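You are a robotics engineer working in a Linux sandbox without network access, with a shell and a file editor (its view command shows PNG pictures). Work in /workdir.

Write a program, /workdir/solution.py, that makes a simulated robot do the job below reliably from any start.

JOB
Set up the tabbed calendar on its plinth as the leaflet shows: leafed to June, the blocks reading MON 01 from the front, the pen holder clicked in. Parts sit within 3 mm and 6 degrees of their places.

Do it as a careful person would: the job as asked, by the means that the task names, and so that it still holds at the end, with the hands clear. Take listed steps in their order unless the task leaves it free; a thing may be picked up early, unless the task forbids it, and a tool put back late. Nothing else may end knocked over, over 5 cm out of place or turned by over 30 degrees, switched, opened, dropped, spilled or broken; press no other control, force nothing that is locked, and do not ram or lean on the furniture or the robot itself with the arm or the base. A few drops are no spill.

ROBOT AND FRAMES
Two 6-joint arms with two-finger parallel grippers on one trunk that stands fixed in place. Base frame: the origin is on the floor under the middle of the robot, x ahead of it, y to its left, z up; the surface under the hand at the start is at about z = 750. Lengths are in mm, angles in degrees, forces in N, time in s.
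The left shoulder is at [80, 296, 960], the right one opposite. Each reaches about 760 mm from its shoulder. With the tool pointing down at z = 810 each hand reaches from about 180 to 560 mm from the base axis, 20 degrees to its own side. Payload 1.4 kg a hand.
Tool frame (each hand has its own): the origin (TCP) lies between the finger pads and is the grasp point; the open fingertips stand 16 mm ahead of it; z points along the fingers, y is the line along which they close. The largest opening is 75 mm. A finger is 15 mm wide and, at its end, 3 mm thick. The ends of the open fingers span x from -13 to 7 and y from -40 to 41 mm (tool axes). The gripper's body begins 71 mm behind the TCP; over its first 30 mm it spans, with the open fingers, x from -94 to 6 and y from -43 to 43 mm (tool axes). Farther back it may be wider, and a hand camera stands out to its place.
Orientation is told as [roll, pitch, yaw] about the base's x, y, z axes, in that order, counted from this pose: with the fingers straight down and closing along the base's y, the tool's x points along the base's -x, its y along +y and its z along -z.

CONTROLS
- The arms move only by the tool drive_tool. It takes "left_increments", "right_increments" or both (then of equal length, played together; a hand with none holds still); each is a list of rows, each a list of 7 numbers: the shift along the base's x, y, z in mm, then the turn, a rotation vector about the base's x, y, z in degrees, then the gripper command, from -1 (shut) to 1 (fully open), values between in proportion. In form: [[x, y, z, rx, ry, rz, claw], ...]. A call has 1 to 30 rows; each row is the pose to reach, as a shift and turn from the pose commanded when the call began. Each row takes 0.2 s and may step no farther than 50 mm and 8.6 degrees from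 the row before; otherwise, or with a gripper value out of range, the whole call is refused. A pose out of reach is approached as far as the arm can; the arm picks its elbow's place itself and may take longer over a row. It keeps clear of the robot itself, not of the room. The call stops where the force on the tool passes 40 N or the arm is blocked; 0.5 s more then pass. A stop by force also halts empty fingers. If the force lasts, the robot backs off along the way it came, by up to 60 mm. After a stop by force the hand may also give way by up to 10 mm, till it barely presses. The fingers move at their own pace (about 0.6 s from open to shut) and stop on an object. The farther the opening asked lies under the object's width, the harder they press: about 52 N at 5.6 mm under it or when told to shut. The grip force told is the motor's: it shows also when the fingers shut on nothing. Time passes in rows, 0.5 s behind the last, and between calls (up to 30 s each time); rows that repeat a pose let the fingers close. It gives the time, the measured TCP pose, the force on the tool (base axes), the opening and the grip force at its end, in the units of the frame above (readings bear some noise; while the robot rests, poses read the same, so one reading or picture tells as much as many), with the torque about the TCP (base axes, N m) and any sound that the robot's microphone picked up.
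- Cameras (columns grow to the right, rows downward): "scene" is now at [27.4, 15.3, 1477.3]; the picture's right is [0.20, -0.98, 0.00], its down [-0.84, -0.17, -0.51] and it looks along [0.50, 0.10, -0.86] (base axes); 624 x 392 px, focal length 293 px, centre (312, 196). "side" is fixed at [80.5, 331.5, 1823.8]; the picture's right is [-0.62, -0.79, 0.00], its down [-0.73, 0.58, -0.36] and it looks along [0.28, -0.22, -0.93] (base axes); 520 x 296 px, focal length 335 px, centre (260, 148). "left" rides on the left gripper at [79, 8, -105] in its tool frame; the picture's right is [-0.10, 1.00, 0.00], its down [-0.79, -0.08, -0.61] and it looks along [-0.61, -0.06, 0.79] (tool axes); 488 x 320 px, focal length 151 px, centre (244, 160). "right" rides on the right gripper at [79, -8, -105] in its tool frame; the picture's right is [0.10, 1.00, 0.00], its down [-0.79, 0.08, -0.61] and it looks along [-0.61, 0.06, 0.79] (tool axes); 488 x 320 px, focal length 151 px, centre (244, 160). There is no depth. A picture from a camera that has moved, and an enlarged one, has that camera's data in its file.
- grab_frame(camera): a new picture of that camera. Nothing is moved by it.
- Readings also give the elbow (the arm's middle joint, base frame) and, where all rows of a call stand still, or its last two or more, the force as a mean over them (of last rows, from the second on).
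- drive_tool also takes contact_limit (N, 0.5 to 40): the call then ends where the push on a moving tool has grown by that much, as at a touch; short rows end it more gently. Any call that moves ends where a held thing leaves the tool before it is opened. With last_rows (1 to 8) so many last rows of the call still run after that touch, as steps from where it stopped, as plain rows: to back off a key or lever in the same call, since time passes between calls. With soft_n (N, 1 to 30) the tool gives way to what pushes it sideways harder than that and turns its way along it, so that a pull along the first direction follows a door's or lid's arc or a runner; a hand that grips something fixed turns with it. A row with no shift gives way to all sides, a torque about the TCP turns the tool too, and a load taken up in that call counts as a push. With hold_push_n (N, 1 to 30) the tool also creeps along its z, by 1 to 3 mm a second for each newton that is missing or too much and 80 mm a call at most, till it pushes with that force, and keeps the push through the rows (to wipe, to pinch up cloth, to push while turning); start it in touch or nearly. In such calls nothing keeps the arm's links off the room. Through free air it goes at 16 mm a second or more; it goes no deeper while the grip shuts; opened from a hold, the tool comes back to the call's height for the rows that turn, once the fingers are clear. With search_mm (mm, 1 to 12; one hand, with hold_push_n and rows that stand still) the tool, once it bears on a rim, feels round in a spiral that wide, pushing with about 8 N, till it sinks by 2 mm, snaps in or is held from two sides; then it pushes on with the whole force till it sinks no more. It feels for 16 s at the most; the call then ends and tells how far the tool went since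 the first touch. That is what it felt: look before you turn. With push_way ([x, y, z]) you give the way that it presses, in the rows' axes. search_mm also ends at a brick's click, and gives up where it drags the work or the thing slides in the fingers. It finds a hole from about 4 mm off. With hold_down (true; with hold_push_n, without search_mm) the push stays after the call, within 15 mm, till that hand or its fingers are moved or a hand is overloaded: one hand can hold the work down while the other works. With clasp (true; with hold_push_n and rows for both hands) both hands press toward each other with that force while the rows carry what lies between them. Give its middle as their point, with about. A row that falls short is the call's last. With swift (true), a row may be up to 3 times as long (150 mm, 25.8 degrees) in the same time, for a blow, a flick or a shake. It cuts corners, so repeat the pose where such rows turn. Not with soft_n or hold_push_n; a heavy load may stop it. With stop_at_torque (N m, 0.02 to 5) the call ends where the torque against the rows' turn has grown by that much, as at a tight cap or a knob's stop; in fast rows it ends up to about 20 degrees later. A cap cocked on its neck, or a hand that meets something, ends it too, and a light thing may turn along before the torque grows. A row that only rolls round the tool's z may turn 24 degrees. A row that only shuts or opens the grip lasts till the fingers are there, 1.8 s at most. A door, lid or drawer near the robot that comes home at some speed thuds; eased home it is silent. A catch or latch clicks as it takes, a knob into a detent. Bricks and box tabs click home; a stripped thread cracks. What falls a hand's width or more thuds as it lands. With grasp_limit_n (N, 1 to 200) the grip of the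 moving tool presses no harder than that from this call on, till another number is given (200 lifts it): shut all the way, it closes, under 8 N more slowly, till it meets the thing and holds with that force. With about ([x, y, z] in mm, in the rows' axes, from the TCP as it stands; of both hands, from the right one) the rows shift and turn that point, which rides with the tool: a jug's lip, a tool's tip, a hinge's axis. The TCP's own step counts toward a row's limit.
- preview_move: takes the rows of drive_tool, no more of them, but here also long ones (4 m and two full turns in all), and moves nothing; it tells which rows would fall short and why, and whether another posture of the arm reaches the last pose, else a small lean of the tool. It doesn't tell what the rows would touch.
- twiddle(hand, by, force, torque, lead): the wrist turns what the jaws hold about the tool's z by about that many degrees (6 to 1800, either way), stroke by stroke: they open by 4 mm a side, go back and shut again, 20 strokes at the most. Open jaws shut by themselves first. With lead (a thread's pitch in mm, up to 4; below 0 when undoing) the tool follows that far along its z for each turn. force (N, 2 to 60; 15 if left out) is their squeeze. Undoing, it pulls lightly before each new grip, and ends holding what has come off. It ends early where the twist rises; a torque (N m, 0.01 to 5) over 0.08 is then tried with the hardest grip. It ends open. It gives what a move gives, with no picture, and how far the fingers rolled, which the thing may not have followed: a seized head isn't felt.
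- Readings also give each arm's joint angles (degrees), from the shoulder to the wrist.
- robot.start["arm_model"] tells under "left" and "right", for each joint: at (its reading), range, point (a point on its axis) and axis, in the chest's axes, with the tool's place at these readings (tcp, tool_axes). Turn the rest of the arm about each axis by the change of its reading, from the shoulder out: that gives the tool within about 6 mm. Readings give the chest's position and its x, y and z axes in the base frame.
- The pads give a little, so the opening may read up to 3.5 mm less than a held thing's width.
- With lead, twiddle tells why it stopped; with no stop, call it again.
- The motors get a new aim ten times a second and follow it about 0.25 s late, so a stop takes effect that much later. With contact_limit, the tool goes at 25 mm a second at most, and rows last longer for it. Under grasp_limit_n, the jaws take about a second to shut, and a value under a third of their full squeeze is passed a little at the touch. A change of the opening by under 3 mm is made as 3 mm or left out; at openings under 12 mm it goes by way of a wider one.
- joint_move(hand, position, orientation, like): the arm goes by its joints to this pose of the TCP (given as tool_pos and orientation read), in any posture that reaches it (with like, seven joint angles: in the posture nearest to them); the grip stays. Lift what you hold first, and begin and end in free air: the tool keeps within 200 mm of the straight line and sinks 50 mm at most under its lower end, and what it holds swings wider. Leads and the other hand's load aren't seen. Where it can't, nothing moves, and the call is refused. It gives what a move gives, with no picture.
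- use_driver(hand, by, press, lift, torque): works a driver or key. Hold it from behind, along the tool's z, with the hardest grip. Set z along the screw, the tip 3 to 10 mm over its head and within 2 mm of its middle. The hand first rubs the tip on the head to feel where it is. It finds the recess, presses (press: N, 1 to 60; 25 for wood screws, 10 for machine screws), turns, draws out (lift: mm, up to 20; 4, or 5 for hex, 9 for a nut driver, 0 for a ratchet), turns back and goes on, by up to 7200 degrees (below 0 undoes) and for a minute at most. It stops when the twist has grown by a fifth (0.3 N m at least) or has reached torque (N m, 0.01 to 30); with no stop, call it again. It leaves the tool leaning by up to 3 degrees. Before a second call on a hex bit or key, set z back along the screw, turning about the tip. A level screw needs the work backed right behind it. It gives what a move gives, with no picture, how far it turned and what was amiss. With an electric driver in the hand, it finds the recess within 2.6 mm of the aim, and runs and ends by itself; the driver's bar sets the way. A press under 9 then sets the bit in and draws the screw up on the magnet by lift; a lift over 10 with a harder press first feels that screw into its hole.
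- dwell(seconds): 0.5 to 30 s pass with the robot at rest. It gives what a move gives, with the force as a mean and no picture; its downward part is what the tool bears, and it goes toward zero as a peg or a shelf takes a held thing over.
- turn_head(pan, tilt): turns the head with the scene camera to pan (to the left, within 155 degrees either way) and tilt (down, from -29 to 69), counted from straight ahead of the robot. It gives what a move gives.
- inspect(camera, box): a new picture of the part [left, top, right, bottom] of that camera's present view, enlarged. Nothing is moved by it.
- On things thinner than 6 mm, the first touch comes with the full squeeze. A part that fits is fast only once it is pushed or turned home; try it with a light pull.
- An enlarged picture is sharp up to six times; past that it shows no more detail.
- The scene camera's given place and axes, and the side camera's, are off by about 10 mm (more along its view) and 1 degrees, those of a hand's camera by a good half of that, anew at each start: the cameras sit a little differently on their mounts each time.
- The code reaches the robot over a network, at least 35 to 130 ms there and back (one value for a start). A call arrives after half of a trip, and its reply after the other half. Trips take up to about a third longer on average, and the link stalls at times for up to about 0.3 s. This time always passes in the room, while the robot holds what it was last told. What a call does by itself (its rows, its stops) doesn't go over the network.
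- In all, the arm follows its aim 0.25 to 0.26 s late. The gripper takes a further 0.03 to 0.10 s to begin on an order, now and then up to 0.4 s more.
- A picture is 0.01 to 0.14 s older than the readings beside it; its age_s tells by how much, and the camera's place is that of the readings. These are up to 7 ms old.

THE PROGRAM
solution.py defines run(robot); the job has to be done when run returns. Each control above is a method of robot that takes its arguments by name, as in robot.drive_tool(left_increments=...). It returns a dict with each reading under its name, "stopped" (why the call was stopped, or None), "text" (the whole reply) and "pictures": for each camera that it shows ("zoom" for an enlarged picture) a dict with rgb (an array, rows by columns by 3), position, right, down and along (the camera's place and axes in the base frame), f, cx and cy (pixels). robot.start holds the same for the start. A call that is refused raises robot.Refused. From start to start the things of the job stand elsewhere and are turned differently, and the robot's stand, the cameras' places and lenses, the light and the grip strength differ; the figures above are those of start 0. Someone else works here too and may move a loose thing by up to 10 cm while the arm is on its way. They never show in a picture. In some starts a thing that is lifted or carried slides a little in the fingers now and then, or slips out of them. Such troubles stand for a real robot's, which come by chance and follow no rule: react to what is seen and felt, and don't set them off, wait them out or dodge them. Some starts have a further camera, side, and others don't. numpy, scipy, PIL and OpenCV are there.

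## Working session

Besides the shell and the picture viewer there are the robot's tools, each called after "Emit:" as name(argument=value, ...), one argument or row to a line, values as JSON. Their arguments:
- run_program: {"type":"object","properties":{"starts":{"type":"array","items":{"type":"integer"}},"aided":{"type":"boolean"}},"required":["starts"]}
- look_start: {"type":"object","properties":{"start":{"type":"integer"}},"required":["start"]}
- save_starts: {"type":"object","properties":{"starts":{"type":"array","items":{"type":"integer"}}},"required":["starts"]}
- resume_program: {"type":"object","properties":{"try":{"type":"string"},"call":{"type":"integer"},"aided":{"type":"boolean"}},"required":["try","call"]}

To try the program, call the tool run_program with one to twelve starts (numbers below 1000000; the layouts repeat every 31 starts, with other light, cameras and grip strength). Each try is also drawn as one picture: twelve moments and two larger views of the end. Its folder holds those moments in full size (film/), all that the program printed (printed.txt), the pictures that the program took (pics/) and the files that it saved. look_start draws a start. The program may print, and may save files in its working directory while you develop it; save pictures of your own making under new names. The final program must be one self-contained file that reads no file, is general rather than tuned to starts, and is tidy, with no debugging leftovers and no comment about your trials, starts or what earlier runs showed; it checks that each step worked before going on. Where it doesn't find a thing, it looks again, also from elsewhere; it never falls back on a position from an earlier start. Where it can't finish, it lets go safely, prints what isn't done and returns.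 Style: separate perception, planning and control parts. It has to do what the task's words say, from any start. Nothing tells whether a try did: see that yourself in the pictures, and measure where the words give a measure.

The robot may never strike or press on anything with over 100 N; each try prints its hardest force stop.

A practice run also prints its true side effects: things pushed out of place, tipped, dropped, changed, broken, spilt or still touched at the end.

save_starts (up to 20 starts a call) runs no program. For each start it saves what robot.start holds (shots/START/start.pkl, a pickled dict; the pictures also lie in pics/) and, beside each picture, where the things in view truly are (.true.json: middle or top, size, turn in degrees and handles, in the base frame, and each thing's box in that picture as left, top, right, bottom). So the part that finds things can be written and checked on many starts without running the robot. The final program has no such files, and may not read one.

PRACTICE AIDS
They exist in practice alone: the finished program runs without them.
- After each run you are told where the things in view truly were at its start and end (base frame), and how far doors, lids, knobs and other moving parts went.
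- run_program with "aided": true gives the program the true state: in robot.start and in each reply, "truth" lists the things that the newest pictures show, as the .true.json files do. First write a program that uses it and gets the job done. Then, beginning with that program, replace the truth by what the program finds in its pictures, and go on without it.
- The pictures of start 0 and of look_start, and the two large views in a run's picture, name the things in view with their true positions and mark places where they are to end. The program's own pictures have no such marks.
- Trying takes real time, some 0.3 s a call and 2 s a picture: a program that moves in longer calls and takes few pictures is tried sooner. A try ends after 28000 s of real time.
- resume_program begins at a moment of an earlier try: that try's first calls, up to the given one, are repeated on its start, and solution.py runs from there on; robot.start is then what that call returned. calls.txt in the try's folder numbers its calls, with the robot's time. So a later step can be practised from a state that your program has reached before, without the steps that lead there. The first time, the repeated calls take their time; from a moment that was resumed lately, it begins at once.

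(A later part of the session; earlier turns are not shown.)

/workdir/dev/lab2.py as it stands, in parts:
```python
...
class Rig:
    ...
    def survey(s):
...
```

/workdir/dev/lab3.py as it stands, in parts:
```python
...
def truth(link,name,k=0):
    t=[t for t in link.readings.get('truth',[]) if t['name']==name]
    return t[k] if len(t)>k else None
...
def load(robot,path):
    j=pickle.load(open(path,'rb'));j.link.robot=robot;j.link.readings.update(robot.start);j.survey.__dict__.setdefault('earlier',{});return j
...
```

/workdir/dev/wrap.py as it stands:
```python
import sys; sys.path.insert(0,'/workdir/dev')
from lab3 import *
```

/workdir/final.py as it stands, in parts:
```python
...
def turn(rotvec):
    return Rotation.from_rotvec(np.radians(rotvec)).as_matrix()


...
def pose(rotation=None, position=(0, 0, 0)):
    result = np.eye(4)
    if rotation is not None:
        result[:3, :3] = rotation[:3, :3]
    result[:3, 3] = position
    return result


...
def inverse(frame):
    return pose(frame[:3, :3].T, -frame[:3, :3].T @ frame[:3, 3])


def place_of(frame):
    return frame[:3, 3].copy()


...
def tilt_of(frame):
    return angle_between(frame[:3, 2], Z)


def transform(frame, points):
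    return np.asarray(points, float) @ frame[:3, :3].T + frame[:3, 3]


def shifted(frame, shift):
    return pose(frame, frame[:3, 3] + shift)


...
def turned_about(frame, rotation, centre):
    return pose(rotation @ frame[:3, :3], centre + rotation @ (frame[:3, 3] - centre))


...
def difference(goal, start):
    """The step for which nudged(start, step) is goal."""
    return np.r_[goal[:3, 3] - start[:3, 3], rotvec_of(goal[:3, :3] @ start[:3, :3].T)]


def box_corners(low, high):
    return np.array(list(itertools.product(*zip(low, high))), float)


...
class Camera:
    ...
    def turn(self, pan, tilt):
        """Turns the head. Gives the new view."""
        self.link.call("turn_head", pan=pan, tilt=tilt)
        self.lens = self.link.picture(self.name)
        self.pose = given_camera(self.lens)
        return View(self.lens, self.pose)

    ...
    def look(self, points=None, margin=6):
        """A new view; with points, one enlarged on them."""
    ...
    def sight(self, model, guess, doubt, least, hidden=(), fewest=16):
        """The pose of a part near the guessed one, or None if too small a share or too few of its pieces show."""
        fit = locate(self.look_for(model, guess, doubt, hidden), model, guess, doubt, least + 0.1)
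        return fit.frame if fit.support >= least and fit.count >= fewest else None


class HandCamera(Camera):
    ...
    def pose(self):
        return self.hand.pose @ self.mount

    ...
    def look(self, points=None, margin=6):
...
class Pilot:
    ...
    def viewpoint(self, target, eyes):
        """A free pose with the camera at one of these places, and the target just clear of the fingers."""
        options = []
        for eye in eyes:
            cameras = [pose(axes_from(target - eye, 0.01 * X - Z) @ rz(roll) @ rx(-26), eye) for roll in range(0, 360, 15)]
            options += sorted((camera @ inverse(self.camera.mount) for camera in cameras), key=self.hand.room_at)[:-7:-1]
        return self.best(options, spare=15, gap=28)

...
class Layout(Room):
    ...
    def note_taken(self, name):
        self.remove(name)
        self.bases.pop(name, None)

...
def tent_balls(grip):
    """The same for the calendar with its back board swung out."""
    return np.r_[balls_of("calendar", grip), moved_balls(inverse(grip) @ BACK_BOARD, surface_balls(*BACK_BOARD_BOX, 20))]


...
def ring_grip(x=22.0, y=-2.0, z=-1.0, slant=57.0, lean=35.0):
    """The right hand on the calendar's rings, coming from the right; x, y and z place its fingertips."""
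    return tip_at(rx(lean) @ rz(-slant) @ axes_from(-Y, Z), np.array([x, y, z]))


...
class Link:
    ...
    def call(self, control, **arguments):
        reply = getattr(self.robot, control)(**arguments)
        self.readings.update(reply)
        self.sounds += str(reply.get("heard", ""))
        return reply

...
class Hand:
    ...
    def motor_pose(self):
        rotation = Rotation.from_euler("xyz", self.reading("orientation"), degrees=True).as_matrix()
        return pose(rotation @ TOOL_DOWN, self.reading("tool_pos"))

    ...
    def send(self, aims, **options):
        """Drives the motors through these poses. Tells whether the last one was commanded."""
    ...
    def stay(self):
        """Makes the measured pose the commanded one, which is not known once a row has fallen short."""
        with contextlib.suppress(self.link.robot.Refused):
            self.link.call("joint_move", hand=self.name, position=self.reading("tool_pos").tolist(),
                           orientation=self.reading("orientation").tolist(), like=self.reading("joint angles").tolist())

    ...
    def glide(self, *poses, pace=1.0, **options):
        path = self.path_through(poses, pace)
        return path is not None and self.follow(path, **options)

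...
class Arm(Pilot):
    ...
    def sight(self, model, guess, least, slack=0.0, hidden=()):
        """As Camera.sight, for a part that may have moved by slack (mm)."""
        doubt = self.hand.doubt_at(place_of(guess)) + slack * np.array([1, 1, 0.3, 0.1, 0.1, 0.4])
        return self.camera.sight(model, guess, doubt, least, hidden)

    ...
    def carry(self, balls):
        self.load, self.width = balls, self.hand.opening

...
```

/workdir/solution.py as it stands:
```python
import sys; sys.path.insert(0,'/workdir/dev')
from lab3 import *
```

```bash
cd /workdir && rm -f runs/06*/view_*.pkl runs/070*/view_*.pkl runs/06*/hover_*.pkl; rm -f runs/06*/state_*.pkl runs/05*/state_*.pkl runs/05*/hover* runs/05*/view_*; du -sh runs; ./sm 075_start24; ./tr 075_start24 95 200 | grep -v settled | cut -c1-150 | head -70
```

```text
8.2G	runs
== 075_start24
stand_calendar None call 105 t 149.5 
TROUBLE stand_calendar the calendar's back board has swung in call 131 t 188.2 [0.0, 11.6]
stand_calendar None call 179 t 250.5 
TROUBLE stand_calendar the calendar's back board has swung in call 202 t 286.2 [0.0, 11.2]
stand_calendar None call 238 t 336.1 
TROUBLE stand_calendar the calendar's back board has swung in call 260 t 372.4 [0.0, 11.6]
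END cale[2.6 2.7 -0.8] 0/76
95 139.4 r 1 settle/settle [542.4, -107.5, 956.0] [-30.2, -53.3, 113.9] w 11.2 50.3 F [-2.2, 0.0, -2.2] 
96 140.2 r 1 settle/settle [542.1, -106.4, 956.3] [-30.2, -53.2, 114.1] w 11.2 49.8 F [-2.8, -0.6, -5.3] 
97 141.0 r 1 settle/settle [542.5, -106.6, 956.2] [-30.6, -52.9, 114.4] w 11.2 49.8 F [4.1, -0.6, -2.1] 
99 143.7 r 2 set_in_grooves/glide [543.9, -107.8, 945.2] [-30.1, -53.5, 113.3] w 11.2 49.6 F [-1.8, 0.8, -0.7] 
100 144.5 r 1 settle/settle [543.9, -109.1, 945.5] [-30.0, -53.5, 113.2] w 11.2 50.0 F [-2.8, -0.1, -2.3] 
102 146.5 r 2 set_in_grooves/glide [545.7, -109.9, 942.1] [-30.8, -53.5, 113.9] w 11.2 50.3 F [-4.4, 1.1, -1.6] 
103 147.3 r 1 let_go/relax [545.1, -109.1, 941.9] [-30.7, -53.5, 113.8] w 11.2 49.7 F [2.0, 0.8, 0.2] 
104 148.3 r 1 let_go/open_to [545.1, -109.1, 941.8] [-30.7, -53.5, 113.8] w 34.4 0.1 F [0.2, -0.7, -0.7] 
105 149.5 r 3 let_go/glide [537.9, -152.3, 963.1] [-30.6, -53.3, 114.0] w 34.4 0.1 F [3.3, 1.2, -1.6] 
106 153.2 l 15 park/go [231.2, 499.6, 1015.2] [2.1, -2.7, 1.8] w 0.0 38.4 F [-1.0, -1.5, -2.8] 
107 157.5 r 18 park/go [240.0, -488.5, 1014.8] [-2.8, 1.1, -1.5] w 34.4 0.1 F [4.0, -2.8, 2.4] 
109 160.1 r 1 take_by_rings/open_to [239.4, -488.6, 1014.7] [-2.8, 1.2, -1.7] w 50.4 0.1 F [1.7, -1.2, 0.9] 
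110 163.9 r 16 take_by_rings/go [448.7, -212.2, 897.2] [-27.3, -44.6, 109.2] w 50.4 0.0 F [-0.2, -0.2, 2.3] 
112 166.9 r 7 take_by_rings/glide [537.9, -121.9, 981.1] [-31.1, -51.1, 114.1] w 50.4 0.0 F [-3.9, 0.4, -2.1] 
113 167.9 r 2 close_in/glide [551.4, -103.8, 961.3] [-30.8, -51.3, 114.0] w 50.4 0.1 F [-7.7, -1.3, -1.6] 
114 168.7 r 1 settle/settle [553.6, -106.0, 962.7] [-31.2, -51.3, 114.1] w 50.4 0.1 F [-0.9, 0.3, 0.0] 
115 169.5 r 1 settle/settle [551.3, -103.6, 961.7] [-30.6, -51.3, 114.0] w 50.4 0.0 F [-5.1, -0.3, -1.3] 
116 170.3 r 1 settle/settle [552.6, -105.9, 962.0] [-31.0, -51.2, 114.2] w 50.4 0.1 F [-3.2, 0.1, -1.5] 
117 171.1 r 1 settle/settle [553.1, -103.2, 963.1] [-31.2, -51.4, 114.2] w 50.4 0.1 F [0.5, -0.7, 0.2] 
118 172.4 r 3 close_in/glide [546.5, -105.9, 931.8] [-31.1, -51.2, 114.3] w 50.4 0.0 F [5.3, -0.9, 0.5] 
119 173.2 r 1 settle/settle [546.0, -105.4, 936.3] [-31.4, -51.5, 114.3] w 50.4 0.1 F [0.6, 0.1, -1.3] 
120 174.2 r 1 take_by_rings/open_to [536.5, -103.7, 939.3] [-27.7, -53.9, 111.5] w 11.6 50.8 F [-1.5, -1.6, 0.9] 
121 175.2 r 2 stand_calendar/glide [532.6, -106.1, 943.0] [-24.3, -53.8, 108.4] w 11.6 50.3 F [-2.1, 0.3, -4.2] 
122 176.0 l 1 set_in_grooves/open_to [230.4, 499.7, 1015.8] [2.0, -2.6, 1.7] w 0.0 38.0 F [-0.1, -0.7, -1.1] 
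123 179.8 l 15 set_in_grooves/go [436.1, 53.9, 967.0] [-27.0, -47.3, -18.0] w 0.0 38.6 F [-0.1, 0.2, 1.1] 
124 181.2 r 4 set_in_grooves/glide [531.4, -106.6, 944.1] [-26.7, -52.9, 110.2] w 11.6 50.0 F [4.9, -0.5, 0.7] 
125 182.2 r 2 settle/glide [532.5, -106.0, 944.6] [-27.3, -52.6, 110.6] w 11.6 50.1 F [1.5, -1.9, -1.2] 
126 183.2 r 2 settle/glide [552.0, -109.8, 952.8] [-35.9, -48.6, 117.0] w 11.6 49.5 F [-0.5, -0.4, -3.3] 
127 184.2 r 2 settle/glide [550.5, -107.5, 953.2] [-35.4, -49.5, 116.7] w 11.6 49.7 F [-3.3, -0.3, -1.9] 
128 185.1 r 1 settle/glide [548.6, -108.3, 952.4] [-34.3, -50.1, 115.5] w 11.6 50.0 F [-1.8, 0.5, -1.5] 
129 186.0 r 1 settle/glide [544.5, -106.0, 951.3] [-33.4, -50.8, 115.6] w 11.6 50.0 F [2.2, 0.2, -0.6] 
131 188.2 r 3 set_in_grooves/glide [546.3, -106.8, 979.1] [-33.4, -50.8, 115.4] w 11.6 50.5 F [-0.9, -0.1, -3.6] 
135 189.4 l 1 let_go/relax [435.8, 53.4, 967.3] [-27.0, -47.3, -18.1] w 0.0 38.4 F [0.1, 1.5, -0.3] 
136 190.2 l 1 let_go/open_to [435.8, 53.4, 967.2] [-27.0, -47.3, -18.1] w 0.0 38.5 F [-0.5, 0.6, 0.6] 
137 191.4 l 3 let_go/glide [412.7, 83.8, 1000.0] [-26.8, -47.6, -18.4] w 0.0 39.2 F [4.8, -2.1, 1.2] 
138 194.9 l 14 park/go [230.0, 500.2, 1011.3] [1.2, -1.9, 1.8] w 0.0 38.7 F [-0.8, -0.6, -1.5] 
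139 197.5 r 9 park/go [448.2, -255.1, 1016.8] [-32.1, -49.4, 115.8] w 11.6 49.9 F [5.6, -1.9, 0.6] 
141 199.2 r 2 park/go [449.6, -253.6, 1017.3] [-33.3, -49.0, 116.6] w 11.6 49.8 F [2.7, -1.8, -1.1] 
142 204.1 r 18 carry_to/go [548.4, -109.8, 980.3] [44.2, -65.6, 21.7] w 11.6 49.9 F [3.1, -0.8, 0.1] 
143 207.9 r 16 carry_to/go [488.1, 31.7, 951.1] [95.1, -29.2, -12.2] w 11.2 50.4 F [0.6, -0.2, -0.5] 
145 213.9 r 18 carry_to/go [563.7, -84.5, 988.4] [33.4, -65.2, 38.5] w 11.2 50.5 F [-1.6, 0.3, -3.9] 
146 216.7 r 11 carry_to/go [544.4, -103.3, 983.4] [-13.9, -55.2, 99.6] w 11.2 50.3 F [-4.3, 0.1, -3.0] 
147 217.5 l 1 set_in_grooves/open_to [230.0, 500.3, 1011.2] [1.2, -1.9, 1.9] w 0.0 38.9 F [-1.2, -1.2, -1.1] 
148 221.5 l 15 set_in_grooves/go [436.6, 54.8, 967.1] [-27.3, -47.2, -17.8] w 0.0 38.5 F [0.2, 0.0, 3.1] 
149 222.7 r 3 set_in_grooves/glide [545.4, -103.1, 960.0] [-14.6, -55.2, 100.2] w 11.2 50.2 F [9.3, -0.2, -0.4] 
150 223.5 r 1 settle/settle [544.4, -103.9, 961.1] [-13.5, -55.4, 98.8] w 11.2 50.4 F [3.7, -0.2, -2.4] 
151 224.4 r 1 settle/settle [545.5, -105.1, 960.5] [-14.8, -55.3, 100.3] w 11.2 50.2 F [-5.5, 0.8, -3.5] 
152 225.3 r 1 settle/settle [544.4, -102.7, 963.3] [-15.5, -55.3, 101.2] w 11.2 50.0 F [4.3, 0.2, -3.1] 
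154 227.7 r 2 set_in_grooves/glide [544.3, -101.8, 948.6] [-15.4, -54.1, 101.5] w 11.2 49.5 F [5.2, -0.1, -1.0] 
155 228.5 r 1 settle/settle [543.2, -104.3, 949.0] [-13.3, -54.4, 98.7] w 11.2 49.9 F [1.1, 0.8, -5.0] 
156 229.3 r 1 settle/settle [542.8, -103.4, 949.5] [-14.5, -54.5, 100.7] w 11.2 50.1 F [0.7, 0.0, -2.8] 
157 230.1 r 1 settle/settle [542.5, -102.8, 948.9] [-14.8, -54.4, 101.2] w 11.2 49.6 F [-2.6, 0.8, -2.6] 
158 231.0 r 1 settle/settle [542.8, -103.8, 949.4] [-14.9, -54.4, 101.1] w 11.2 49.5 F [-2.7, 0.9, -4.1] 
160 233.2 r 1 set_in_grooves/glide [547.9, -104.5, 955.1] [-16.2, -54.2, 101.7] w 11.2 50.1 F [-9.5, -0.4, -4.5] 
161 234.0 r 1 settle/settle [543.9, -104.5, 949.6] [-14.5, -54.2, 100.3] w 11.2 50.1 F [6.9, 0.1, -0.9] 
162 234.8 r 1 settle/settle [544.0, -104.9, 949.1] [-14.4, -54.2, 100.2] w 11.2 49.8 F [-6.1, 1.2, -3.7] 
163 235.6 r 1 settle/settle [543.9, -104.8, 949.2] [-14.4, -54.2, 100.2] w 11.2 49.9 F [-1.4, 1.0, -3.3] 
164 236.4 r 1 settle/settle [544.3, -104.8, 949.6] [-14.6, -54.2, 100.3] w 11.2 49.8 F [-3.8, 0.7, -2.8] 
165 237.3 r 1 settle/settle [544.2, -104.5, 949.8] [-15.2, -54.1, 101.2] w 11.2 50.0 F [2.1, 0.8, -2.2] 
167 239.2 r 1 set_in_grooves/glide [546.9, -105.3, 942.6] [-15.1, -54.0, 100.6] w 11.2 50.3 F [3.5, 0.0, 0.7] 
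168 240.0 r 1 settle/settle [546.0, -104.3, 942.7] [-14.5, -54.1, 100.0] w 11.2 49.6 F [-3.2, -0.8, -3.4] 
170 241.7 r 1 set_in_grooves/glide [545.3, -105.2, 940.4] [-14.0, -54.4, 99.9] w 11.2 50.0 F [-9.8, -0.3, -3.8] 
171 242.6 r 1 settle/settle [544.5, -103.3, 940.8] [-14.5, -54.4, 100.7] w 11.2 49.6 F [-2.5, 0.2, -2.4] 
172 243.4 r 1 settle/settle [544.4, -105.1, 941.8] [-14.0, -54.4, 100.1] w 11.2 49.8 F [-5.3, -0.4, -3.8] 
173 244.2 r 1 settle/settle [546.5, -104.6, 943.2] [-15.2, -54.4, 101.1] w 11.2 49.9 F [1.5, -1.1, -1.4] 
174 245.0 r 1 settle/settle [545.8, -104.4, 941.4] [-13.9, -54.5, 99.7] w 11.2 49.9 F [-1.6, -0.3, -2.1] 
176 247.3 r 2 set_in_grooves/glide [545.7, -104.4, 936.9] [-13.7, -54.5, 99.7] w 11.2 50.0 F [-0.3, -0.2, 1.5] 
177 248.1 r 1 let_go/relax [545.2, -103.8, 937.1] [-13.6, -54.5, 99.6] w 11.2 49.7 F [0.1, -0.7, 0.5] 
178 249.1 r 1 let_go/open_to [545.2, -103.7, 937.1] [-13.6, -54.5, 99.7] w 34.4 0.0 F [-2.2, 0.6, 0.5] 
179 250.5 r 3 let_go/glide [541.1, -146.6, 958.0] [-12.4, -54.3, 99.0] w 34.4 0.0 F [-8.6, 1.2, -1.9] 
```

View /workdir/runs/075_start24/film.png

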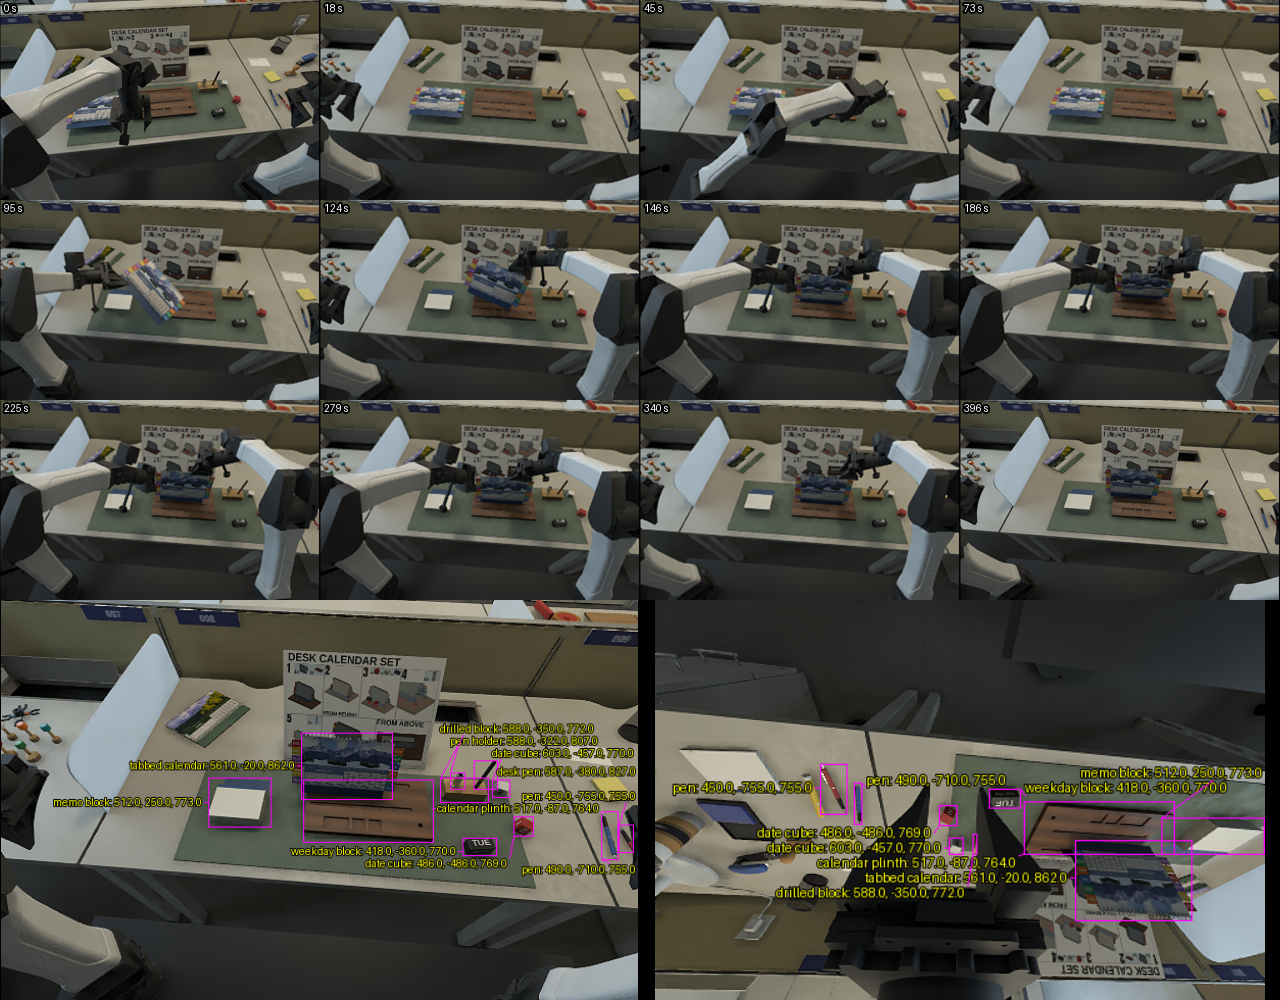

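```bash
cd /workdir && grep -n -i "spread\|HINGE\|BACK_BOARD\|^FOOT\|RING\|STANDING =" src/parts.py src/vision.py src/geometry.py src/room.py; sed -n '/^def spread_of/,/^def /p' src/parts.py; sed -n '/^# ---- the calendar/,/^def tab_corners/p' src/parts.py | head -40; grep -n "FINGERTIP =\|FINGER_HULL =" -A3 src/*.py; grep -v "^##" runs/075_start24/log.txt | sed -n '28,60p' | cut -c1-140; grep -n "inspect\|grab" runs/075_start24/calls.txt | sed -n '20,45p' | cut -c1-100
```

```text
src/parts.py:22:# Calendar frame: origin in the middle of the ring axis, x to the right, y from foot to rings,
src/parts.py:28:HINGE, SPREAD = np.array([0, -8, -4.4]), 27.7
src/parts.py:30:BACK_BOARD_BOX = ([-TAB_END, FOOT - HINGE[1], -8], [TAB_END, 0, 1])
src/parts.py:31:BACK_BOARD = offset(*HINGE) @ pose(rx(SPREAD))
src/parts.py:32:STANDING = offset(*GROOVES[0] - [0, 0.2, RECESS_DEPTH]) @ pose(rx(90 - SPREAD / 2)) @ offset(0, -FOOT, 3)
src/parts.py:33:TENT_CORNERS = np.r_[box_corners(*CALENDAR_BOX), transform(BACK_BOARD, box_corners(*BACK_BOARD_BOX))]
src/parts.py:110:    return edges.add(Edges().ring(-0.8, 5.5, DARKER, count=10), offset(*HOLE))
src/parts.py:148:    corners = np.array([[-HALF_WIDTH, EAR_TOP, 0], [-EAR_END, EAR_TOP, 0], [-EAR_END, FOOT, 0], [-60, FOOT, 0]]) - HINGE[1] * Y
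src/parts.py:155:def spread_of(view, calendar):
src/parts.py:159:    angles = np.arange(0, SPREAD + 3, 0.25)
src/parts.py:160:    scores = rank_poses(view, ear_edges(), [calendar @ offset(*HINGE) @ pose(rx(angle)) for angle in angles], 0.7)
src/parts.py:209:def block_lettering(name):
src/parts.py:232:def block_edges(name, glaring=False):
src/parts.py:235:    A glaring face ends at the bevel, and need not have the block's tint.
src/parts.py:241:            inset, tint = (BEVELS[name] * other, PLAIN) if glaring else (0.3 * (face + other), BLOCK_TINTS[name])
src/parts.py:248:    """Fits a block's outline above the height floor, and reads from its lettering which way it lies.
src/parts.py:250:    Gives the fit, and how strongly the lettering speaks for it.
src/parts.py:252:    lettering = BLOCK_LETTERING[name]
src/parts.py:256:                      for _, _, likeness, facing in lettering.matches(view, frame @ each, 1))
src/parts.py:261:        fits = [fit_pose([(view, each.above(prior, floor)), (view, lettering)], prior, doubt, (1.5, 1), frame) for each in outlines]
src/parts.py:264:    starts = locate(view, EDGES[name].above(guess, floor), guess, doubt), fit_pose([(view, lettering)], guess, doubt, (9, 5, 3), guess)
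src/parts.py:270:    edges = Edges(8).tube(17, 54, 9.2, PLAIN).ring(55.4, 9.2, PLAIN).ring(53.2, 5.7, DARKER, facing=Z - 0.5 * X, count=12)
src/parts.py:272:        edges.ring(height, radius, PLAIN, facing=X + upward * Z)
src/parts.py:279:    edges.ring(55.5, 9.2, PLAIN, facing=X - 0.05 * Z, side=-Z).ring(0.3, 4.7, PLAIN, facing=X, side=Z, count=10)
src/parts.py:285:    edges = Edges(10).tube(12, 59, 4.8, DARKER).tube(66, 126, 5, DARKER).ring(134, 3.3, DARKER, facing=Z - X, count=8)
src/parts.py:287:        edges.ring(height, radius, GOLD_TINT, facing=X, side=side, count=12)
src/parts.py:319:               **{name: [EDGES[name], block_edges(name, glaring=True)] for name in BLOCK_SIZES}}
src/parts.py:320:BLOCK_LETTERING = {name: block_lettering(name) for name in BLOCK_SIZES}
src/vision.py:118:    def ring(self, height, radius, tint, facing=Z, side=-X, count=16):
src/vision.py:261:    """A fitted pose, the share and the number of pieces that lie on edges, and its spread."""
src/vision.py:263:    def __init__(self, frame, support, count, spread):
src/vision.py:264:        self.frame, self.support, self.count, self.spread = frame, support, count, spread
src/vision.py:324:    mean, spread = np.zeros(6), np.eye(6)
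src/vision.py:327:        draws = chance.multivariate_normal(mean, spread, 300)
src/vision.py:332:        across = np.linalg.eigvalsh(spread * np.outer(lever, lever))[-2]
src/vision.py:336:        mean, spread = best[:10].mean(0), 0.85 * np.cov(best.T) + 0.15 * spread
def spread_of(view, calendar):
    """How far (degrees) the back board is swung out, as its left ear shows past the front board."""
    for box in (([-HALF_WIDTH, FOOT, -3], [HALF_WIDTH, 0, 0]), ([-TAB_END, PAGE_FOOT, 0], [TAB_END, 0, 4])):
        view.hide(transform(calendar, box_corners(*box)), 1)
    angles = np.arange(0, SPREAD + 3, 0.25)
    scores = rank_poses(view, ear_edges(), [calendar @ offset(*HINGE) @ pose(rx(angle)) for angle in angles], 0.7)
    return float(angles[scores.argmax()])


def tab_square(month):
src/parts.py:296:FINGER_HULL = np.array([[5, 0, 16], [-11, 0, 16], [5, 3, 16], [5, 8, -13], [5, 28, -60],
src/parts.py-297-                        [5, 0, -60], [-25, 0, -3], [-60, 0, -58], [-60, 28, -60]], float)
src/parts.py:298:FINGERTIP = np.array([-3.0, 0, 16])
src/parts.py-299-
src/parts.py-300-
src/parts.py-301-def finger_points(points, side, opening):
 [28] calibrate 0.76 148 [ 2.6  5.9  0.7  0.5 -0.1  1.2] sp [0.4 0.2 0.3]
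 [29] calibrate 0.79 206 [ 3.   0.2 -0.6 -0.2 -0.3  0.1] sp [0.1 0.1 0.1]
 [30] calibrate 0.74 180 [ 1.6 -0.7  2.9 -0.  -0.  -0.1] sp [0.2 0.1 0.2]
 [31] calibrate 0.8 188 [-0.9 -3.   2.8 -0.1  0.1 -0.4] sp [0.3 0.1 0.3]
 [32] measure_mount 1.0 40 [-3.1 -3.4 -3.  -0.1  0.1  0.1] sp [0.3 0.8 0.4]
 [33] calibrate 0.94 217 [-6.9  5.7  4.8 -0.9 -2.  -2.1] sp [0.1 0.2 0.3]
 [34] calibrate 0.83 182 [-2.8  0.1 -1.1  0.6  0.6  0.1] sp [0.4 0.6 0.4]
 [35] calibrate 0.75 176 [-2.5 -0.3 -2.6  0.   0.6  0.3] sp [0.1 0.2 0.1]
 [36] calibrate 0.8 178 [-2.   1.2 -0.6  0.1  0.4  0.3] sp [0.1 0.3 0.1]
 [37] calibrate 0.9 201 [ 1.7  0.1  2.9 -0.  -0.   0.2] sp [0.1 0.1 0.3]
 [38] sight_large_plinth 0.81 217 [ 0.   1.6 -0.1  0.   0.   0. ] sp [0.2 0.1 0.3]
 [39] sight_large_plinth 0.81 216 [-0.  -0.  -0.1  0.1  0.   0. ] sp [0.2 0.1 0.3]
 [40] sight_large_plinth 0.81 216 [-0.  -0.  -0.1  0.1  0.  -0. ] sp [0.2 0.1 0.3]
 [41] sight_large_calendar 0.59 77 [-0.3 -0.3 -0.  -0.  -0.  -0.2] sp [0.2 0.1 0.3]
 [42] learn_print 0.67 87 [ 1.8  0.3 -2.4  0.   0.6  0.1] sp [0.5 0.3 0.6]
 [43] lift_calendar 0.95 214 [ 0.1  1.1 -2.9  0.4  0.9 -0.2] sp [0.1 0.1 0.2]
 [44] lift_calendar 0.88 186 [-2.8  2.6 -3.8  0.2  0.4  0.3] sp [0.2 0.2 0.2]
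 [45] take_by_rings 0.85 193 [-4.4  3.2 -1.2  2.   1.2 -1.5] sp [0.1 0.2 0.3]
 [46] take_by_rings 0.81 181 [ 4.4 -4.4 -1.7  0.1  0.1 -0.9] sp [0.1 0.2 0.1]
 [47] swing_open 0.78 191 [-5.5  5.1 -5.7 -2.4 -1.6  1.2] sp [0.3 0.1 0.3]
 [48] watch_calendar 0.74 169 [ 0.4  0.8 -4.5  0.4 -0.4 -0. ] sp [0.4 0.3 0.2]
 [49] watch_calendar 0.74 112 [ 0.1 -2.6 -0.1 -0.1 -0.3 -0.1] sp [0.2 0.2 0.3]
 [50] watch_calendar 0.71 162 [-0.6 -2.2 -0.2 -0.  -0.1 -0.1] sp [0.4 0.3 0.2]
 [51] watch_calendar 0.69 88 [ 0.1 -2.9 -0.5 -0.2 -0.  -0.2] sp [0.2 0.3 0.3]
 [52] watch_calendar 0.73 173 [-0.5 -0.9 -0.3 -0.4 -0.2 -0.1] sp [0.4 0.3 0.2]
 [53] watch_calendar 0.73 78 [ 0.2 -2.8 -0.6 -0.1  0.  -0.2] sp [0.2 0.3 0.5]
 [54] inspect_calendar 0.97 69 [ 4.8 -1.3 -2.5  0.2  0.3  0.2] sp [0.5 0.3 0.6]
 [55] inspect_calendar 0.65 80 [ 0.  -1.2 -0.1 -0.   0.  -0. ] sp [0.2 0.1 0.3]
 [56] take_by_rings 0.71 152 [-2.2  0.9  0.9 -0.   0.6  0.2] sp [0.2 0.3 0.1]
 [57] watch_calendar 0.77 180 [ -1.5  -5.   -0.6   0.1 -10.5  -0.4] sp [0.4 0.3 0.2]
 [58] watch_calendar 0.75 125 [-0.2 -1.7 -0.4 -0.1 -0.1 -0.1] sp [0.2 0.2 0.2]
 [62] sight_large_plinth 0.65 174 [ 0.1 -0.3 -0.1 -0.   0.   0. ] sp [0.2 0.1 0.3]
 [63] swing_open 0.83 203 [-3.  -0.7 -3.7 -0.8 -0.9  0.7] sp [0.3 0.1 0.3]
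25:25 27.9 s inspect
28:28 35.3 s inspect
30:30 39.1 s inspect
32:32 42.4 s inspect
34:34 45.5 s inspect
37:37 52.0 s inspect
39:39 56.1 s inspect
41:41 59.5 s inspect
43:43 62.7 s inspect
45:45 65.0 s inspect
47:47 68.8 s inspect
49:49 72.8 s inspect
50:50 72.9 s inspect
51:51 73.1 s inspect
52:52 73.2 s inspect
53:53 73.6 s inspect
55:55 76.2 s inspect
58:58 82.4 s inspect
70:70 100.7 s inspect
72:72 104.6 s inspect
82:82 118.6 s inspect
93:93 136.7 s inspect
98:98 141.1 s inspect
101:101 144.6 s inspect
108:108 157.6 s inspect
111:111 164.1 s inspect
```

```bash
cd /workdir && sed -n '1,60p;125,165p' src/parts.py; ls runs/075_start24/pics | sed -n '1,400p' | grep png | tr '\n' ' ' | cut -c1-1500; ./tr 075_start24 66 86 | grep -v settled | cut -c1-150
```

```text
from vision import *
# ======================================================================
# The parts: their sizes, and edge models of them
# ======================================================================
PAD_TOP = 755.0
PLINTH_TOP = 773.0

# Plinth frame: origin in the middle of its top, x to its right, y to its back.
PLINTH_LOW, PLINTH_HIGH = np.array([-162.5, -90, -18]), np.array([162.5, 90, 0])
PLINTH_CORNERS = box_corners(PLINTH_LOW, PLINTH_HIGH)
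RECESS_DEPTH = 5.0
GROOVES = np.array([[-17.6, -8.1, 0], [-17.6, 72.0, 0]])
GROOVE_SIZE = np.array([268.8, 11.6])
POCKETS = {"weekday": np.array([-79.6, -62.4, 0]), "white": np.array([-22.7, -62.4, 0]),
           "red": np.array([18.3, -62.4, 0])}
HOLE = np.array([134.1, -53.4, 0])

# Block frames: origin in the middle, z up; the weekday block reads MON from -y.
BLOCK_SIZES = {"weekday": np.array([62.0, 30, 30]), "white": np.full(3, 30.0), "red": np.full(3, 30.0)}
BEVELS = {"weekday": 0.9, "white": 0.2, "red": 0.9}

# Calendar frame: origin in the middle of the ring axis, x to the right, y from foot to rings,
# z out of the front page.
HALF_WIDTH, FOOT, PAGE_FOOT = 109.0, -171.4, -138.5
TAB_END, TAB_PITCH, TAB_HEIGHT = 133.0, 21.43, 20.1
EAR_END, EAR_TOP = 128.5, -144.5
FRONT_FACE, BACK_FACE = -1.8, -7.0
HINGE, SPREAD = np.array([0, -8, -4.4]), 27.7
CALENDAR_BOX = ([-TAB_END, FOOT, BACK_FACE], [TAB_END, 7, 5])
BACK_BOARD_BOX = ([-TAB_END, FOOT - HINGE[1], -8], [TAB_END, 0, 1])
BACK_BOARD = offset(*HINGE) @ pose(rx(SPREAD))
STANDING = offset(*GROOVES[0] - [0, 0.2, RECESS_DEPTH]) @ pose(rx(90 - SPREAD / 2)) @ offset(0, -FOOT, 3)
TENT_CORNERS = np.r_[box_corners(*CALENDAR_BOX), transform(BACK_BOARD, box_corners(*BACK_BOARD_BOX))]
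JUNE = 5
TAB_COLOURS = np.array([[48, 98, 175], [118, 68, 160], [52, 142, 92],
                        [205, 168, 42], [215, 105, 52], [178, 48, 55]], float)

# Holder, pen and rack frames: origin in the middle of the underside, z up.
SHAPES = {"plinth": [(PLINTH_LOW, PLINTH_HIGH)], "calendar": [CALENDAR_BOX],
          "riser": [([-80, -140, -45], [80, -25, BACK_FACE - 1])],
          "rack": [([-55, -25, 0], [55, 25, 34])],
          "holder": [([-12, -12, 0], [12, 12, 14]), ([-9, -9, 14], [9, 9, 56])],
          "pen": [([-5, -5, 0], [5, 5, 134])],
          **{name: [(-size / 2, size / 2)] for name, size in BLOCK_SIZES.items()}}

PEG_RADIUS, PEG_LENGTH, BORE_DEPTH = 5.0, 10.0, 40.0
ROD_SIZES = {"holder": np.array([18.0, 18, 56]), "pen": np.array([10.0, 10, 134])}
PART_SIZES = {**BLOCK_SIZES, **ROD_SIZES}

# Where the loose parts are to end, in the plinth's frame.
SEATS = {**{name: offset(*pocket + 9.3 * Z) for name, pocket in POCKETS.items()},
         "holder": offset(*HOLE - PEG_LENGTH * Z), "pen": offset(*HOLE + 6 * Z)}

# The holes that the rods stand in: a rod's pose there, how much of it is hidden, and its play.
SOCKETS = {("holder", "rack"): (offset(-28, 0, 24), 10, (1, 1, 0.7, 0.7, 0.7, 0.1)),
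           ("holder", "plinth"): (SEATS["holder"], 10, (0.5, 0.5, 0.5, 3, 3, 0.1)),
           ("pen", "rack"): (offset(30, 0, 5), 36, (1, 1, 0.7, 2, 2, 0.1)),
           ("pen", "plinth"): (SEATS["pen"], 50, (0.8, 0.8, 0.5, 3, 3, 0.1))}

# The poses in which the loose parts come to rest on a level top, with their middles over the origin.


def calendar_edges(first_month=0):
    """The front of the calendar, with the leaves from this month on."""
    edges = Edges(15)
    span = np.array([-X, X]) * HALF_WIDTH
    edges.line(*span + [0, FOOT, FRONT_FACE], (Z, Y), Y, BOARD_TINT)
    edges.line(*span + [0, FOOT, FRONT_FACE], (Z, -Y), Y, BOARD_TINT)
    if first_month == 0:
        edges.rim(span + Z, Z, -Y, LIGHTER)
        edges.rim(span + [0, -74.7, 3.0], Z, Y, LIGHTER)
        edges.rim([[-100, -99.6, 3.7], [-3, -99.6, 3.7]], Z, -Y, LIGHTER)
        edges.rim([[1, -86.0, 3.3], [105, -86.0, 3.3]], Z, -Y, LIGHTER)
    for month in range(first_month, 12):
        corners = tab_corners(month)
        for k in range(4):
            a, b = corners[k], corners[(k + 1) % 4]
            edges.rim([a, b], Z, unit(corners.mean(0) - (a + b) / 2), chroma(TAB_COLOURS[month % 6]))
    return edges


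def ear_edges():
    """The left ear of the back board, in that board's frame."""
    corners = np.array([[-HALF_WIDTH, EAR_TOP, 0], [-EAR_END, EAR_TOP, 0], [-EAR_END, FOOT, 0], [-60, FOOT, 0]]) - HINGE[1] * Y
    edges = Edges(7)
    for k, inward in enumerate((-Y, X, Y)):
        edges.rim(corners[k:k + 2], Z, inward, BOARD_TINT)
    return edges


def spread_of(view, calendar):
    """How far (degrees) the back board is swung out, as its left ear shows past the front board."""
    for box in (([-HALF_WIDTH, FOOT, -3], [HALF_WIDTH, 0, 0]), ([-TAB_END, PAGE_FOOT, 0], [TAB_END, 0, 4])):
        view.hide(transform(calendar, box_corners(*box)), 1)
    angles = np.arange(0, SPREAD + 3, 0.25)
    scores = rank_poses(view, ear_edges(), [calendar @ offset(*HINGE) @ pose(rx(angle)) for angle in angles], 0.7)
    return float(angles[scores.argmax()])


def tab_square(month):
    corners = tab_corners(month)
000_left.png 000_right.png 000_scene.png 000_side.png 005_scene.png 006_zoom.png 007_zoom.png 008_zoom.png 009_zoom.png 010_zoom.png 011_zoom.png 012_zoom.png 013_zoom.png 014_zoom.png 015_zoom.png 017_zoom.png 018_zoom.png 019_zoom.png 020_zoom.png 022_zoom.png 023_zoom.png 024_zoom.png 025_zoom.png 029_zoom.png 033_zoom.png 036_zoom.png 038_zoom.png 041_zoom.png 045_zoom.png 047_zoom.png 050_zoom.png 052_zoom.png 055_zoom.png 057_zoom.png 060_zoom.png 061_zoom.png 062_zoom.png 063_zoom.png 064_zoom.png 066_zoom.png 070_zoom.png 086_zoom.png 088_zoom.png 100_zoom.png 113_zoom.png 119_zoom.png 122_zoom.png 131_zoom.png 134_zoom.png 156_zoom.png 158_left.png 159_right.png 160_scene.png 166_zoom.png 171_zoom.png 182_zoom.png 188_zoom.png 196_zoom.png 199_zoom.png 205_zoom.png 213_zoom.png 217_zoom.png 234_zoom.png 236_left.png 237_right.png 238_scene.png 244_zoom.png 249_zoom.png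 261_zoom.png 265_zoom.png 269_zoom.png 277_zoom.png 280_zoom.png 296_zoom.png 298_left.png 299_right.png 300_scene.png 
66 95.1 l 14 carry_to/go [431.8, 174.0, 989.2] [-79.0, -17.9, 17.9] w 3.6 49.8 F [-1.9, 0.8, -1.3] 
67 95.9 l 1 settle/settle [429.5, 173.5, 992.8] [-79.9, -17.9, 17.2] w 3.6 50.2 F [-0.4, 1.3, -2.3] 
68 96.9 r 1 take_by_rings/open_to [236.8, -488.1, 1014.5] [-2.6, 1.1, -1.2] w 50.0 0.2 F [2.4, -0.7, 1.5] 
69 100.6 r 15 take_by_rings/go [411.0, -59.5, 1080.9] [5.1, -34.5, 46.2] w 50.0 0.1 F [-3.3, -2.0, -2.9] 
71 104.5 r 13 take_by_rings/go [363.7, -76.8, 999.3] [85.9, -35.5, -8.3] w 50.0 0.0 F [3.0, 0.8, -1.1] 
73 107.6 r 7 take_by_rings/glide [509.9, -65.3, 964.5] [92.4, -35.6, -18.6] w 50.0 0.1 F [-2.3, -0.7, 3.4] 
74 108.6 r 2 close_in/glide [510.8, -36.9, 950.6] [92.4, -35.5, -18.5] w 50.0 0.1 F [-3.8, -1.1, 0.0] 
75 109.9 r 3 close_in/glide [489.3, -20.0, 948.2] [92.1, -35.2, -18.3] w 50.0 0.1 F [2.0, 0.1, -2.5] 
76 110.7 r 1 settle/settle [489.9, -20.4, 950.8] [92.9, -35.6, -18.8] w 50.0 0.1 F [0.3, 0.0, 1.8] 
77 111.9 r 1 take_by_rings/open_to [489.9, -20.6, 952.4] [93.3, -35.7, -19.0] w 11.2 49.9 F [-0.3, -0.8, 0.6] 
78 112.8 l 1 let_go/relax [429.8, 173.6, 991.5] [-79.7, -18.0, 17.3] w 3.6 49.9 F [0.7, 0.2, -1.1] 
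79 113.8 l 1 let_go/open_to [429.9, 173.7, 991.6] [-79.7, -18.0, 17.4] w 39.6 0.2 F [0.4, -0.7, -0.5] 
80 115.2 l 4 let_go/glide [408.4, 238.3, 1000.0] [-78.9, -18.4, 17.6] w 39.6 0.0 F [-2.9, -3.9, -0.5] 
81 118.5 l 13 park/go [231.0, 498.8, 1012.2] [1.2, -2.5, 2.0] w 39.6 0.0 F [-0.8, -2.0, -3.0] 
83 124.1 r 18 carry_to/go [540.0, -89.4, 991.4] [7.0, -67.4, 64.3] w 11.2 50.3 F [0.1, 1.0, -4.0] 
84 126.5 r 9 carry_to/go [542.2, -107.9, 971.9] [-27.0, -53.7, 110.3] w 11.2 50.0 F [-4.9, -1.4, -3.2] 
85 127.5 l 1 set_in_grooves/open_to [230.4, 499.2, 1013.0] [1.5, -2.2, 2.0] w 0.0 38.1 F [-0.4, -0.1, -2.2] 
86 131.4 l 15 set_in_grooves/go [436.9, 54.8, 964.8] [-27.1, -47.1, -17.8] w 0.0 38.5 F [-0.4, 0.3, 1.8] 
```

```bash
cd /workdir && ls runs/075_start24/state_* | tr '\n' ' '; cp dev/wrap.py solution.py; cat >> solution.py <<'E'
def run(robot):
    j=load(robot,'/workdir/runs/075_start24/state_50.pkl');j2=pickle.load(open('/workdir/runs/075_start24/state_108.pkl','rb'));j.survey.front=j2.survey.front
    for a,c in zip(j.arms,(0,-1)):
        a.hand.stay();a.hand.aim=a.hand.motor_pose();a.hand.claw=c
    h=j.right.hand;grip=ring_grip()
    def show(tag):
        j.survey.head.look();t=truth(j.link,'back board');c=truth(j.link,'tabbed calendar');print(tag,'angle',t and t.get('now'),'tilt',c and c.get('tilt'),round(tilt_of(h.pose@inverse(grip))),h.opening)
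    show('start')
    seen=j.survey.head.sight(j.survey.front,h.pose@inverse(grip),(6,6,4,5,5,3),0.5);print(difference(inverse(seen)@h.pose,grip))
    cal=h.pose@inverse(grip)
    flat=turned_about(cal,turn(np.degrees(np.cross(cal[:3,2],Z))),place_of(cal))
    print(h.glide(flat@grip,pace=0.5));j.link.call('dwell',seconds=2);show('flat')
    h.glide(cal@grip,pace=0.5);show('back')
    for amp in (10,20,30,44):
        p=h.aim;h.send([shifted(p,-amp*Z),p,p]);show(f'shake {amp}')
E
```

```text
runs/075_start24/state_108.pkl runs/075_start24/state_139.pkl runs/075_start24/state_182.pkl runs/075_start24/state_2.pkl runs/075_start24/state_210.pkl runs/075_start24/state_241.pkl runs/075_start24/state_268.pkl runs/075_start24/state_49.pkl runs/075_start24/state_50.pkl 
```

Emit:
resume_program(
  try="075_start24",
  call=81,
  aided=true,
)

```text
start 24: the program ran to its end; ended at 133 s after 17 calls; force stops 0; side effects: set calendar is still touched; picture: runs/076_start24/film.png
truly, at the start (base frame, mm): calendar plinth middle [516.0, -88.0, 764.0], turned -90.0 degrees; date cube middle [603.0, -457.0, 770.0], turned 69.0 degrees; tabbed calendar middle [483.0, 250.0, 794.0], turned -90.0 degrees; weekday block middle [418.0, -360.0, 770.0], turned -82.0 degrees; date cube middle [486.0, -486.0, 769.0], turned 159.0 degrees; desk pen middle [587.0, -380.0, 827.0], turned -90.0 degrees; pen holder middle [588.0, -322.0, 807.0], turned -90.0 degrees; desk pad middle [488.0, -50.0, 752.0], turned -90.0 degrees; back board middle [472.0, 250.0, 792.0], turned to -0.0 degrees (shut 0.0, open 28.0); tabbed january leaf middle [492.0, 248.0, 798.0], turned to -0.0 degrees (shut 0.0, open 329.0); tabbed march leaf middle [493.0, 248.0, 798.0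], turned to -0.0 degrees (shut 0.0, open 329.0); tabbed may leaf middle [493.0, 248.0, 797.0], turned to -0.0 degrees (shut 0.0, open 329.0); tabbed july leaf middle [493.0, 248.0, 797.0], turned to -0.0 degrees (shut 0.0, open 329.0); tabbed september leaf middle [494.0, 248.0, 796.0], turned to -0.0 degrees (shut 0.0, open 329.0); tabbed february leaf middle [492.0, 252.0, 798.0], turned to -0.0 degrees (shut 0.0, open 329.0); tabbed november leaf middle [494.0, 248.0, 796.0], turned to -0.0 degrees (shut 0.0, open 329.0)
truly, at the end (base frame, mm): calendar plinth middle [516.0, -88.0, 764.0], turned -90.0 degrees; date cube middle [603.0, -457.0, 770.0], turned 69.0 degrees; tabbed calendar middle [437.0, 57.0, 933.0], turned -129.0 degrees; weekday block middle [418.0, -360.0, 770.0], turned -82.0 degrees; date cube middle [486.0, -486.0, 769.0], turned 159.0 degrees; desk pen middle [587.0, -380.0, 827.0], turned -90.0 degrees; pen holder middle [588.0, -322.0, 807.0], turned -90.0 degrees; tabbed november leaf middle [444.0, 49.0, 934.0], turned to -0.0 degrees (shut 0.0, open 329.0); tabbed september leaf middle [443.0, 49.0, 934.0], turned to -0.0 degrees (shut 0.0, open 329.0); tabbed july leaf middle [443.0, 49.0, 935.0], turned to -0.0 degrees (shut 0.0, open 329.0); tabbed may leaf middle [443.0, 49.0, 935.0], turned to -0.0 degrees (shut 0.0, open 329.0); tabbed march leaf middle [442.0, 49.0, 936.0], turned to -0.0 degrees (shut 0.0, open 329.0); tabbed january leaf middle [442.0, 49.0, 936.0], turned to -0.0 degrees (shut 0.0, open 329.0); tabbed december leaf middle [446.0, 52.0, 935.0], turned to -0.0 degrees (shut 0.0, open 329.0); tabbed october leaf middle [446.0, 52.0, 935.0], turned to -0.0 degrees (shut 0.0, open 329.0); tabbed august leaf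 middle [445.0, 52.0, 936.0], turned to -0.0 degrees (shut 0.0, open 329.0)
truly, parts that move: back board turns from 0 (shut) to 28 (open) degrees: -0 at the start, -0 to -0 on the way, -0 at the end; tabbed january leaf turns from 0 (shut) to 329 (open) degrees: -0 at the start, -0 to -0 on the way, -0 at the end; tabbed march leaf turns from 0 (shut) to 329 (open) degrees: -0 at the start, -0 to -0 on the way, -0 at the end; tabbed may leaf turns from 0 (shut) to 329 (open) degrees: -0 at the start, -0 to -0 on the way, -0 at the end; tabbed july leaf turns from 0 (shut) to 329 (open) degrees: -0 at the start, -0 to -0 on the way, -0 at the end; tabbed september leaf turns from 0 (shut) to 329 (open) degrees: -0 at the start, -0 to -0 on the way, -0 at the end; tabbed february leaf turns from 0 (shut) to 329 (open) degrees: -0 at the start, -0 to -0 on the way, -0 at the end; tabbed november leaf turns from 0 (shut) to 329 (open) degrees: -0 at the start, -0 to -0 on the way, -0 at the end
start angle None tilt 20 21 11.2
[-0.5  6.8  4.  -2.1  1.2 -2.3]
True
flat angle None tilt 4 1 11.2
back angle None tilt 19 21 11.2
shake 10 angle None tilt 19 21 11.2
shake 20 angle None tilt 18 20 11.2
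shake 30 angle None tilt 18 20 11.2
shake 44 angle None tilt 18 20 11.2
```

```bash
cd /workdir && for r in runs/071_* runs/075_*; do echo $r $(grep -m1 "hand_over\|carry_to/go" $r/trace.txt | grep -o "w [0-9.]* [0-9.]*") $(grep "take_by_rings/open_to" $r/trace.txt | sed -n 2p| grep -o "w [0-9.]* [0-9.]*"); done; cp dev/wrap.py solution.py; cat >> solution.py <<'E'
def run(robot):
    j=load(robot,'/workdir/runs/075_start24/state_50.pkl');j2=pickle.load(open('/workdir/runs/075_start24/state_108.pkl','rb'));j.survey.front=j2.survey.front
    for a,c in zip(j.arms,(0,-1)):
        a.hand.stay();a.hand.aim=a.hand.motor_pose();a.hand.claw=c
    h=j.right.hand;grip=ring_grip();j.layout.note_taken('calendar');j.right.carry(tent_balls(grip))
    cal=h.pose@inverse(grip);L=j.left
    v=j.right.camera.look(transform(cal,box_corners([-10,-30,-20],[60,20,20])));cv2.imwrite('r.png',v.rgb[:,:,::-1].astype(np.uint8))
    for k,e in enumerate(([[-290,10,-20],[-290,40,20],[-290,0,40],[-290,-40,40],[-290,-40,80]],[[-290,-120,-10],[-290,-120,30],[-290,-160,60]])):
        g=L.viewpoint(transform(cal,[0,-20-80*k,-5]),transform(cal,e));print(g is not None and L.go(g),transform(inverse(cal),place_of(L.camera.pose)))
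        v=L.camera.look(transform(cal,box_corners([-110,-30-150*k,-20],[40,20,20])));cv2.imwrite(f'l{k}.png',v.rgb[:,:,::-1].astype(np.uint8));print(truth(j.link,'back board'))
E
```

```text
runs/071_start48 w 3.6 50.7 w 11.2 51.3
runs/071_start49 w 3.6 59.7 w 11.2 59.5
runs/071_start50 w 3.6 54.4 w 11.4 54.0
runs/071_start62 w 3.7 51.8 w 11.9 52.7
runs/071_start64 w 3.8 59.8 w 11.5 59.8
runs/071_start66 w 3.6 57.9 w 11.7 58.2
runs/071_start67 w 3.8 52.7 w 11.6 53.2
runs/071_start74 w 3.6 55.7 w 11.3 56.3
runs/071_start75 w 3.5 52.1 w 11.2 51.9
runs/071_start77 w 3.6 51.6 w 11.5 52.2
runs/075_start24 w 3.6 49.8 w 11.2 49.9
runs/075_start29 w 3.6 59.7 w 11.4 60.1
```

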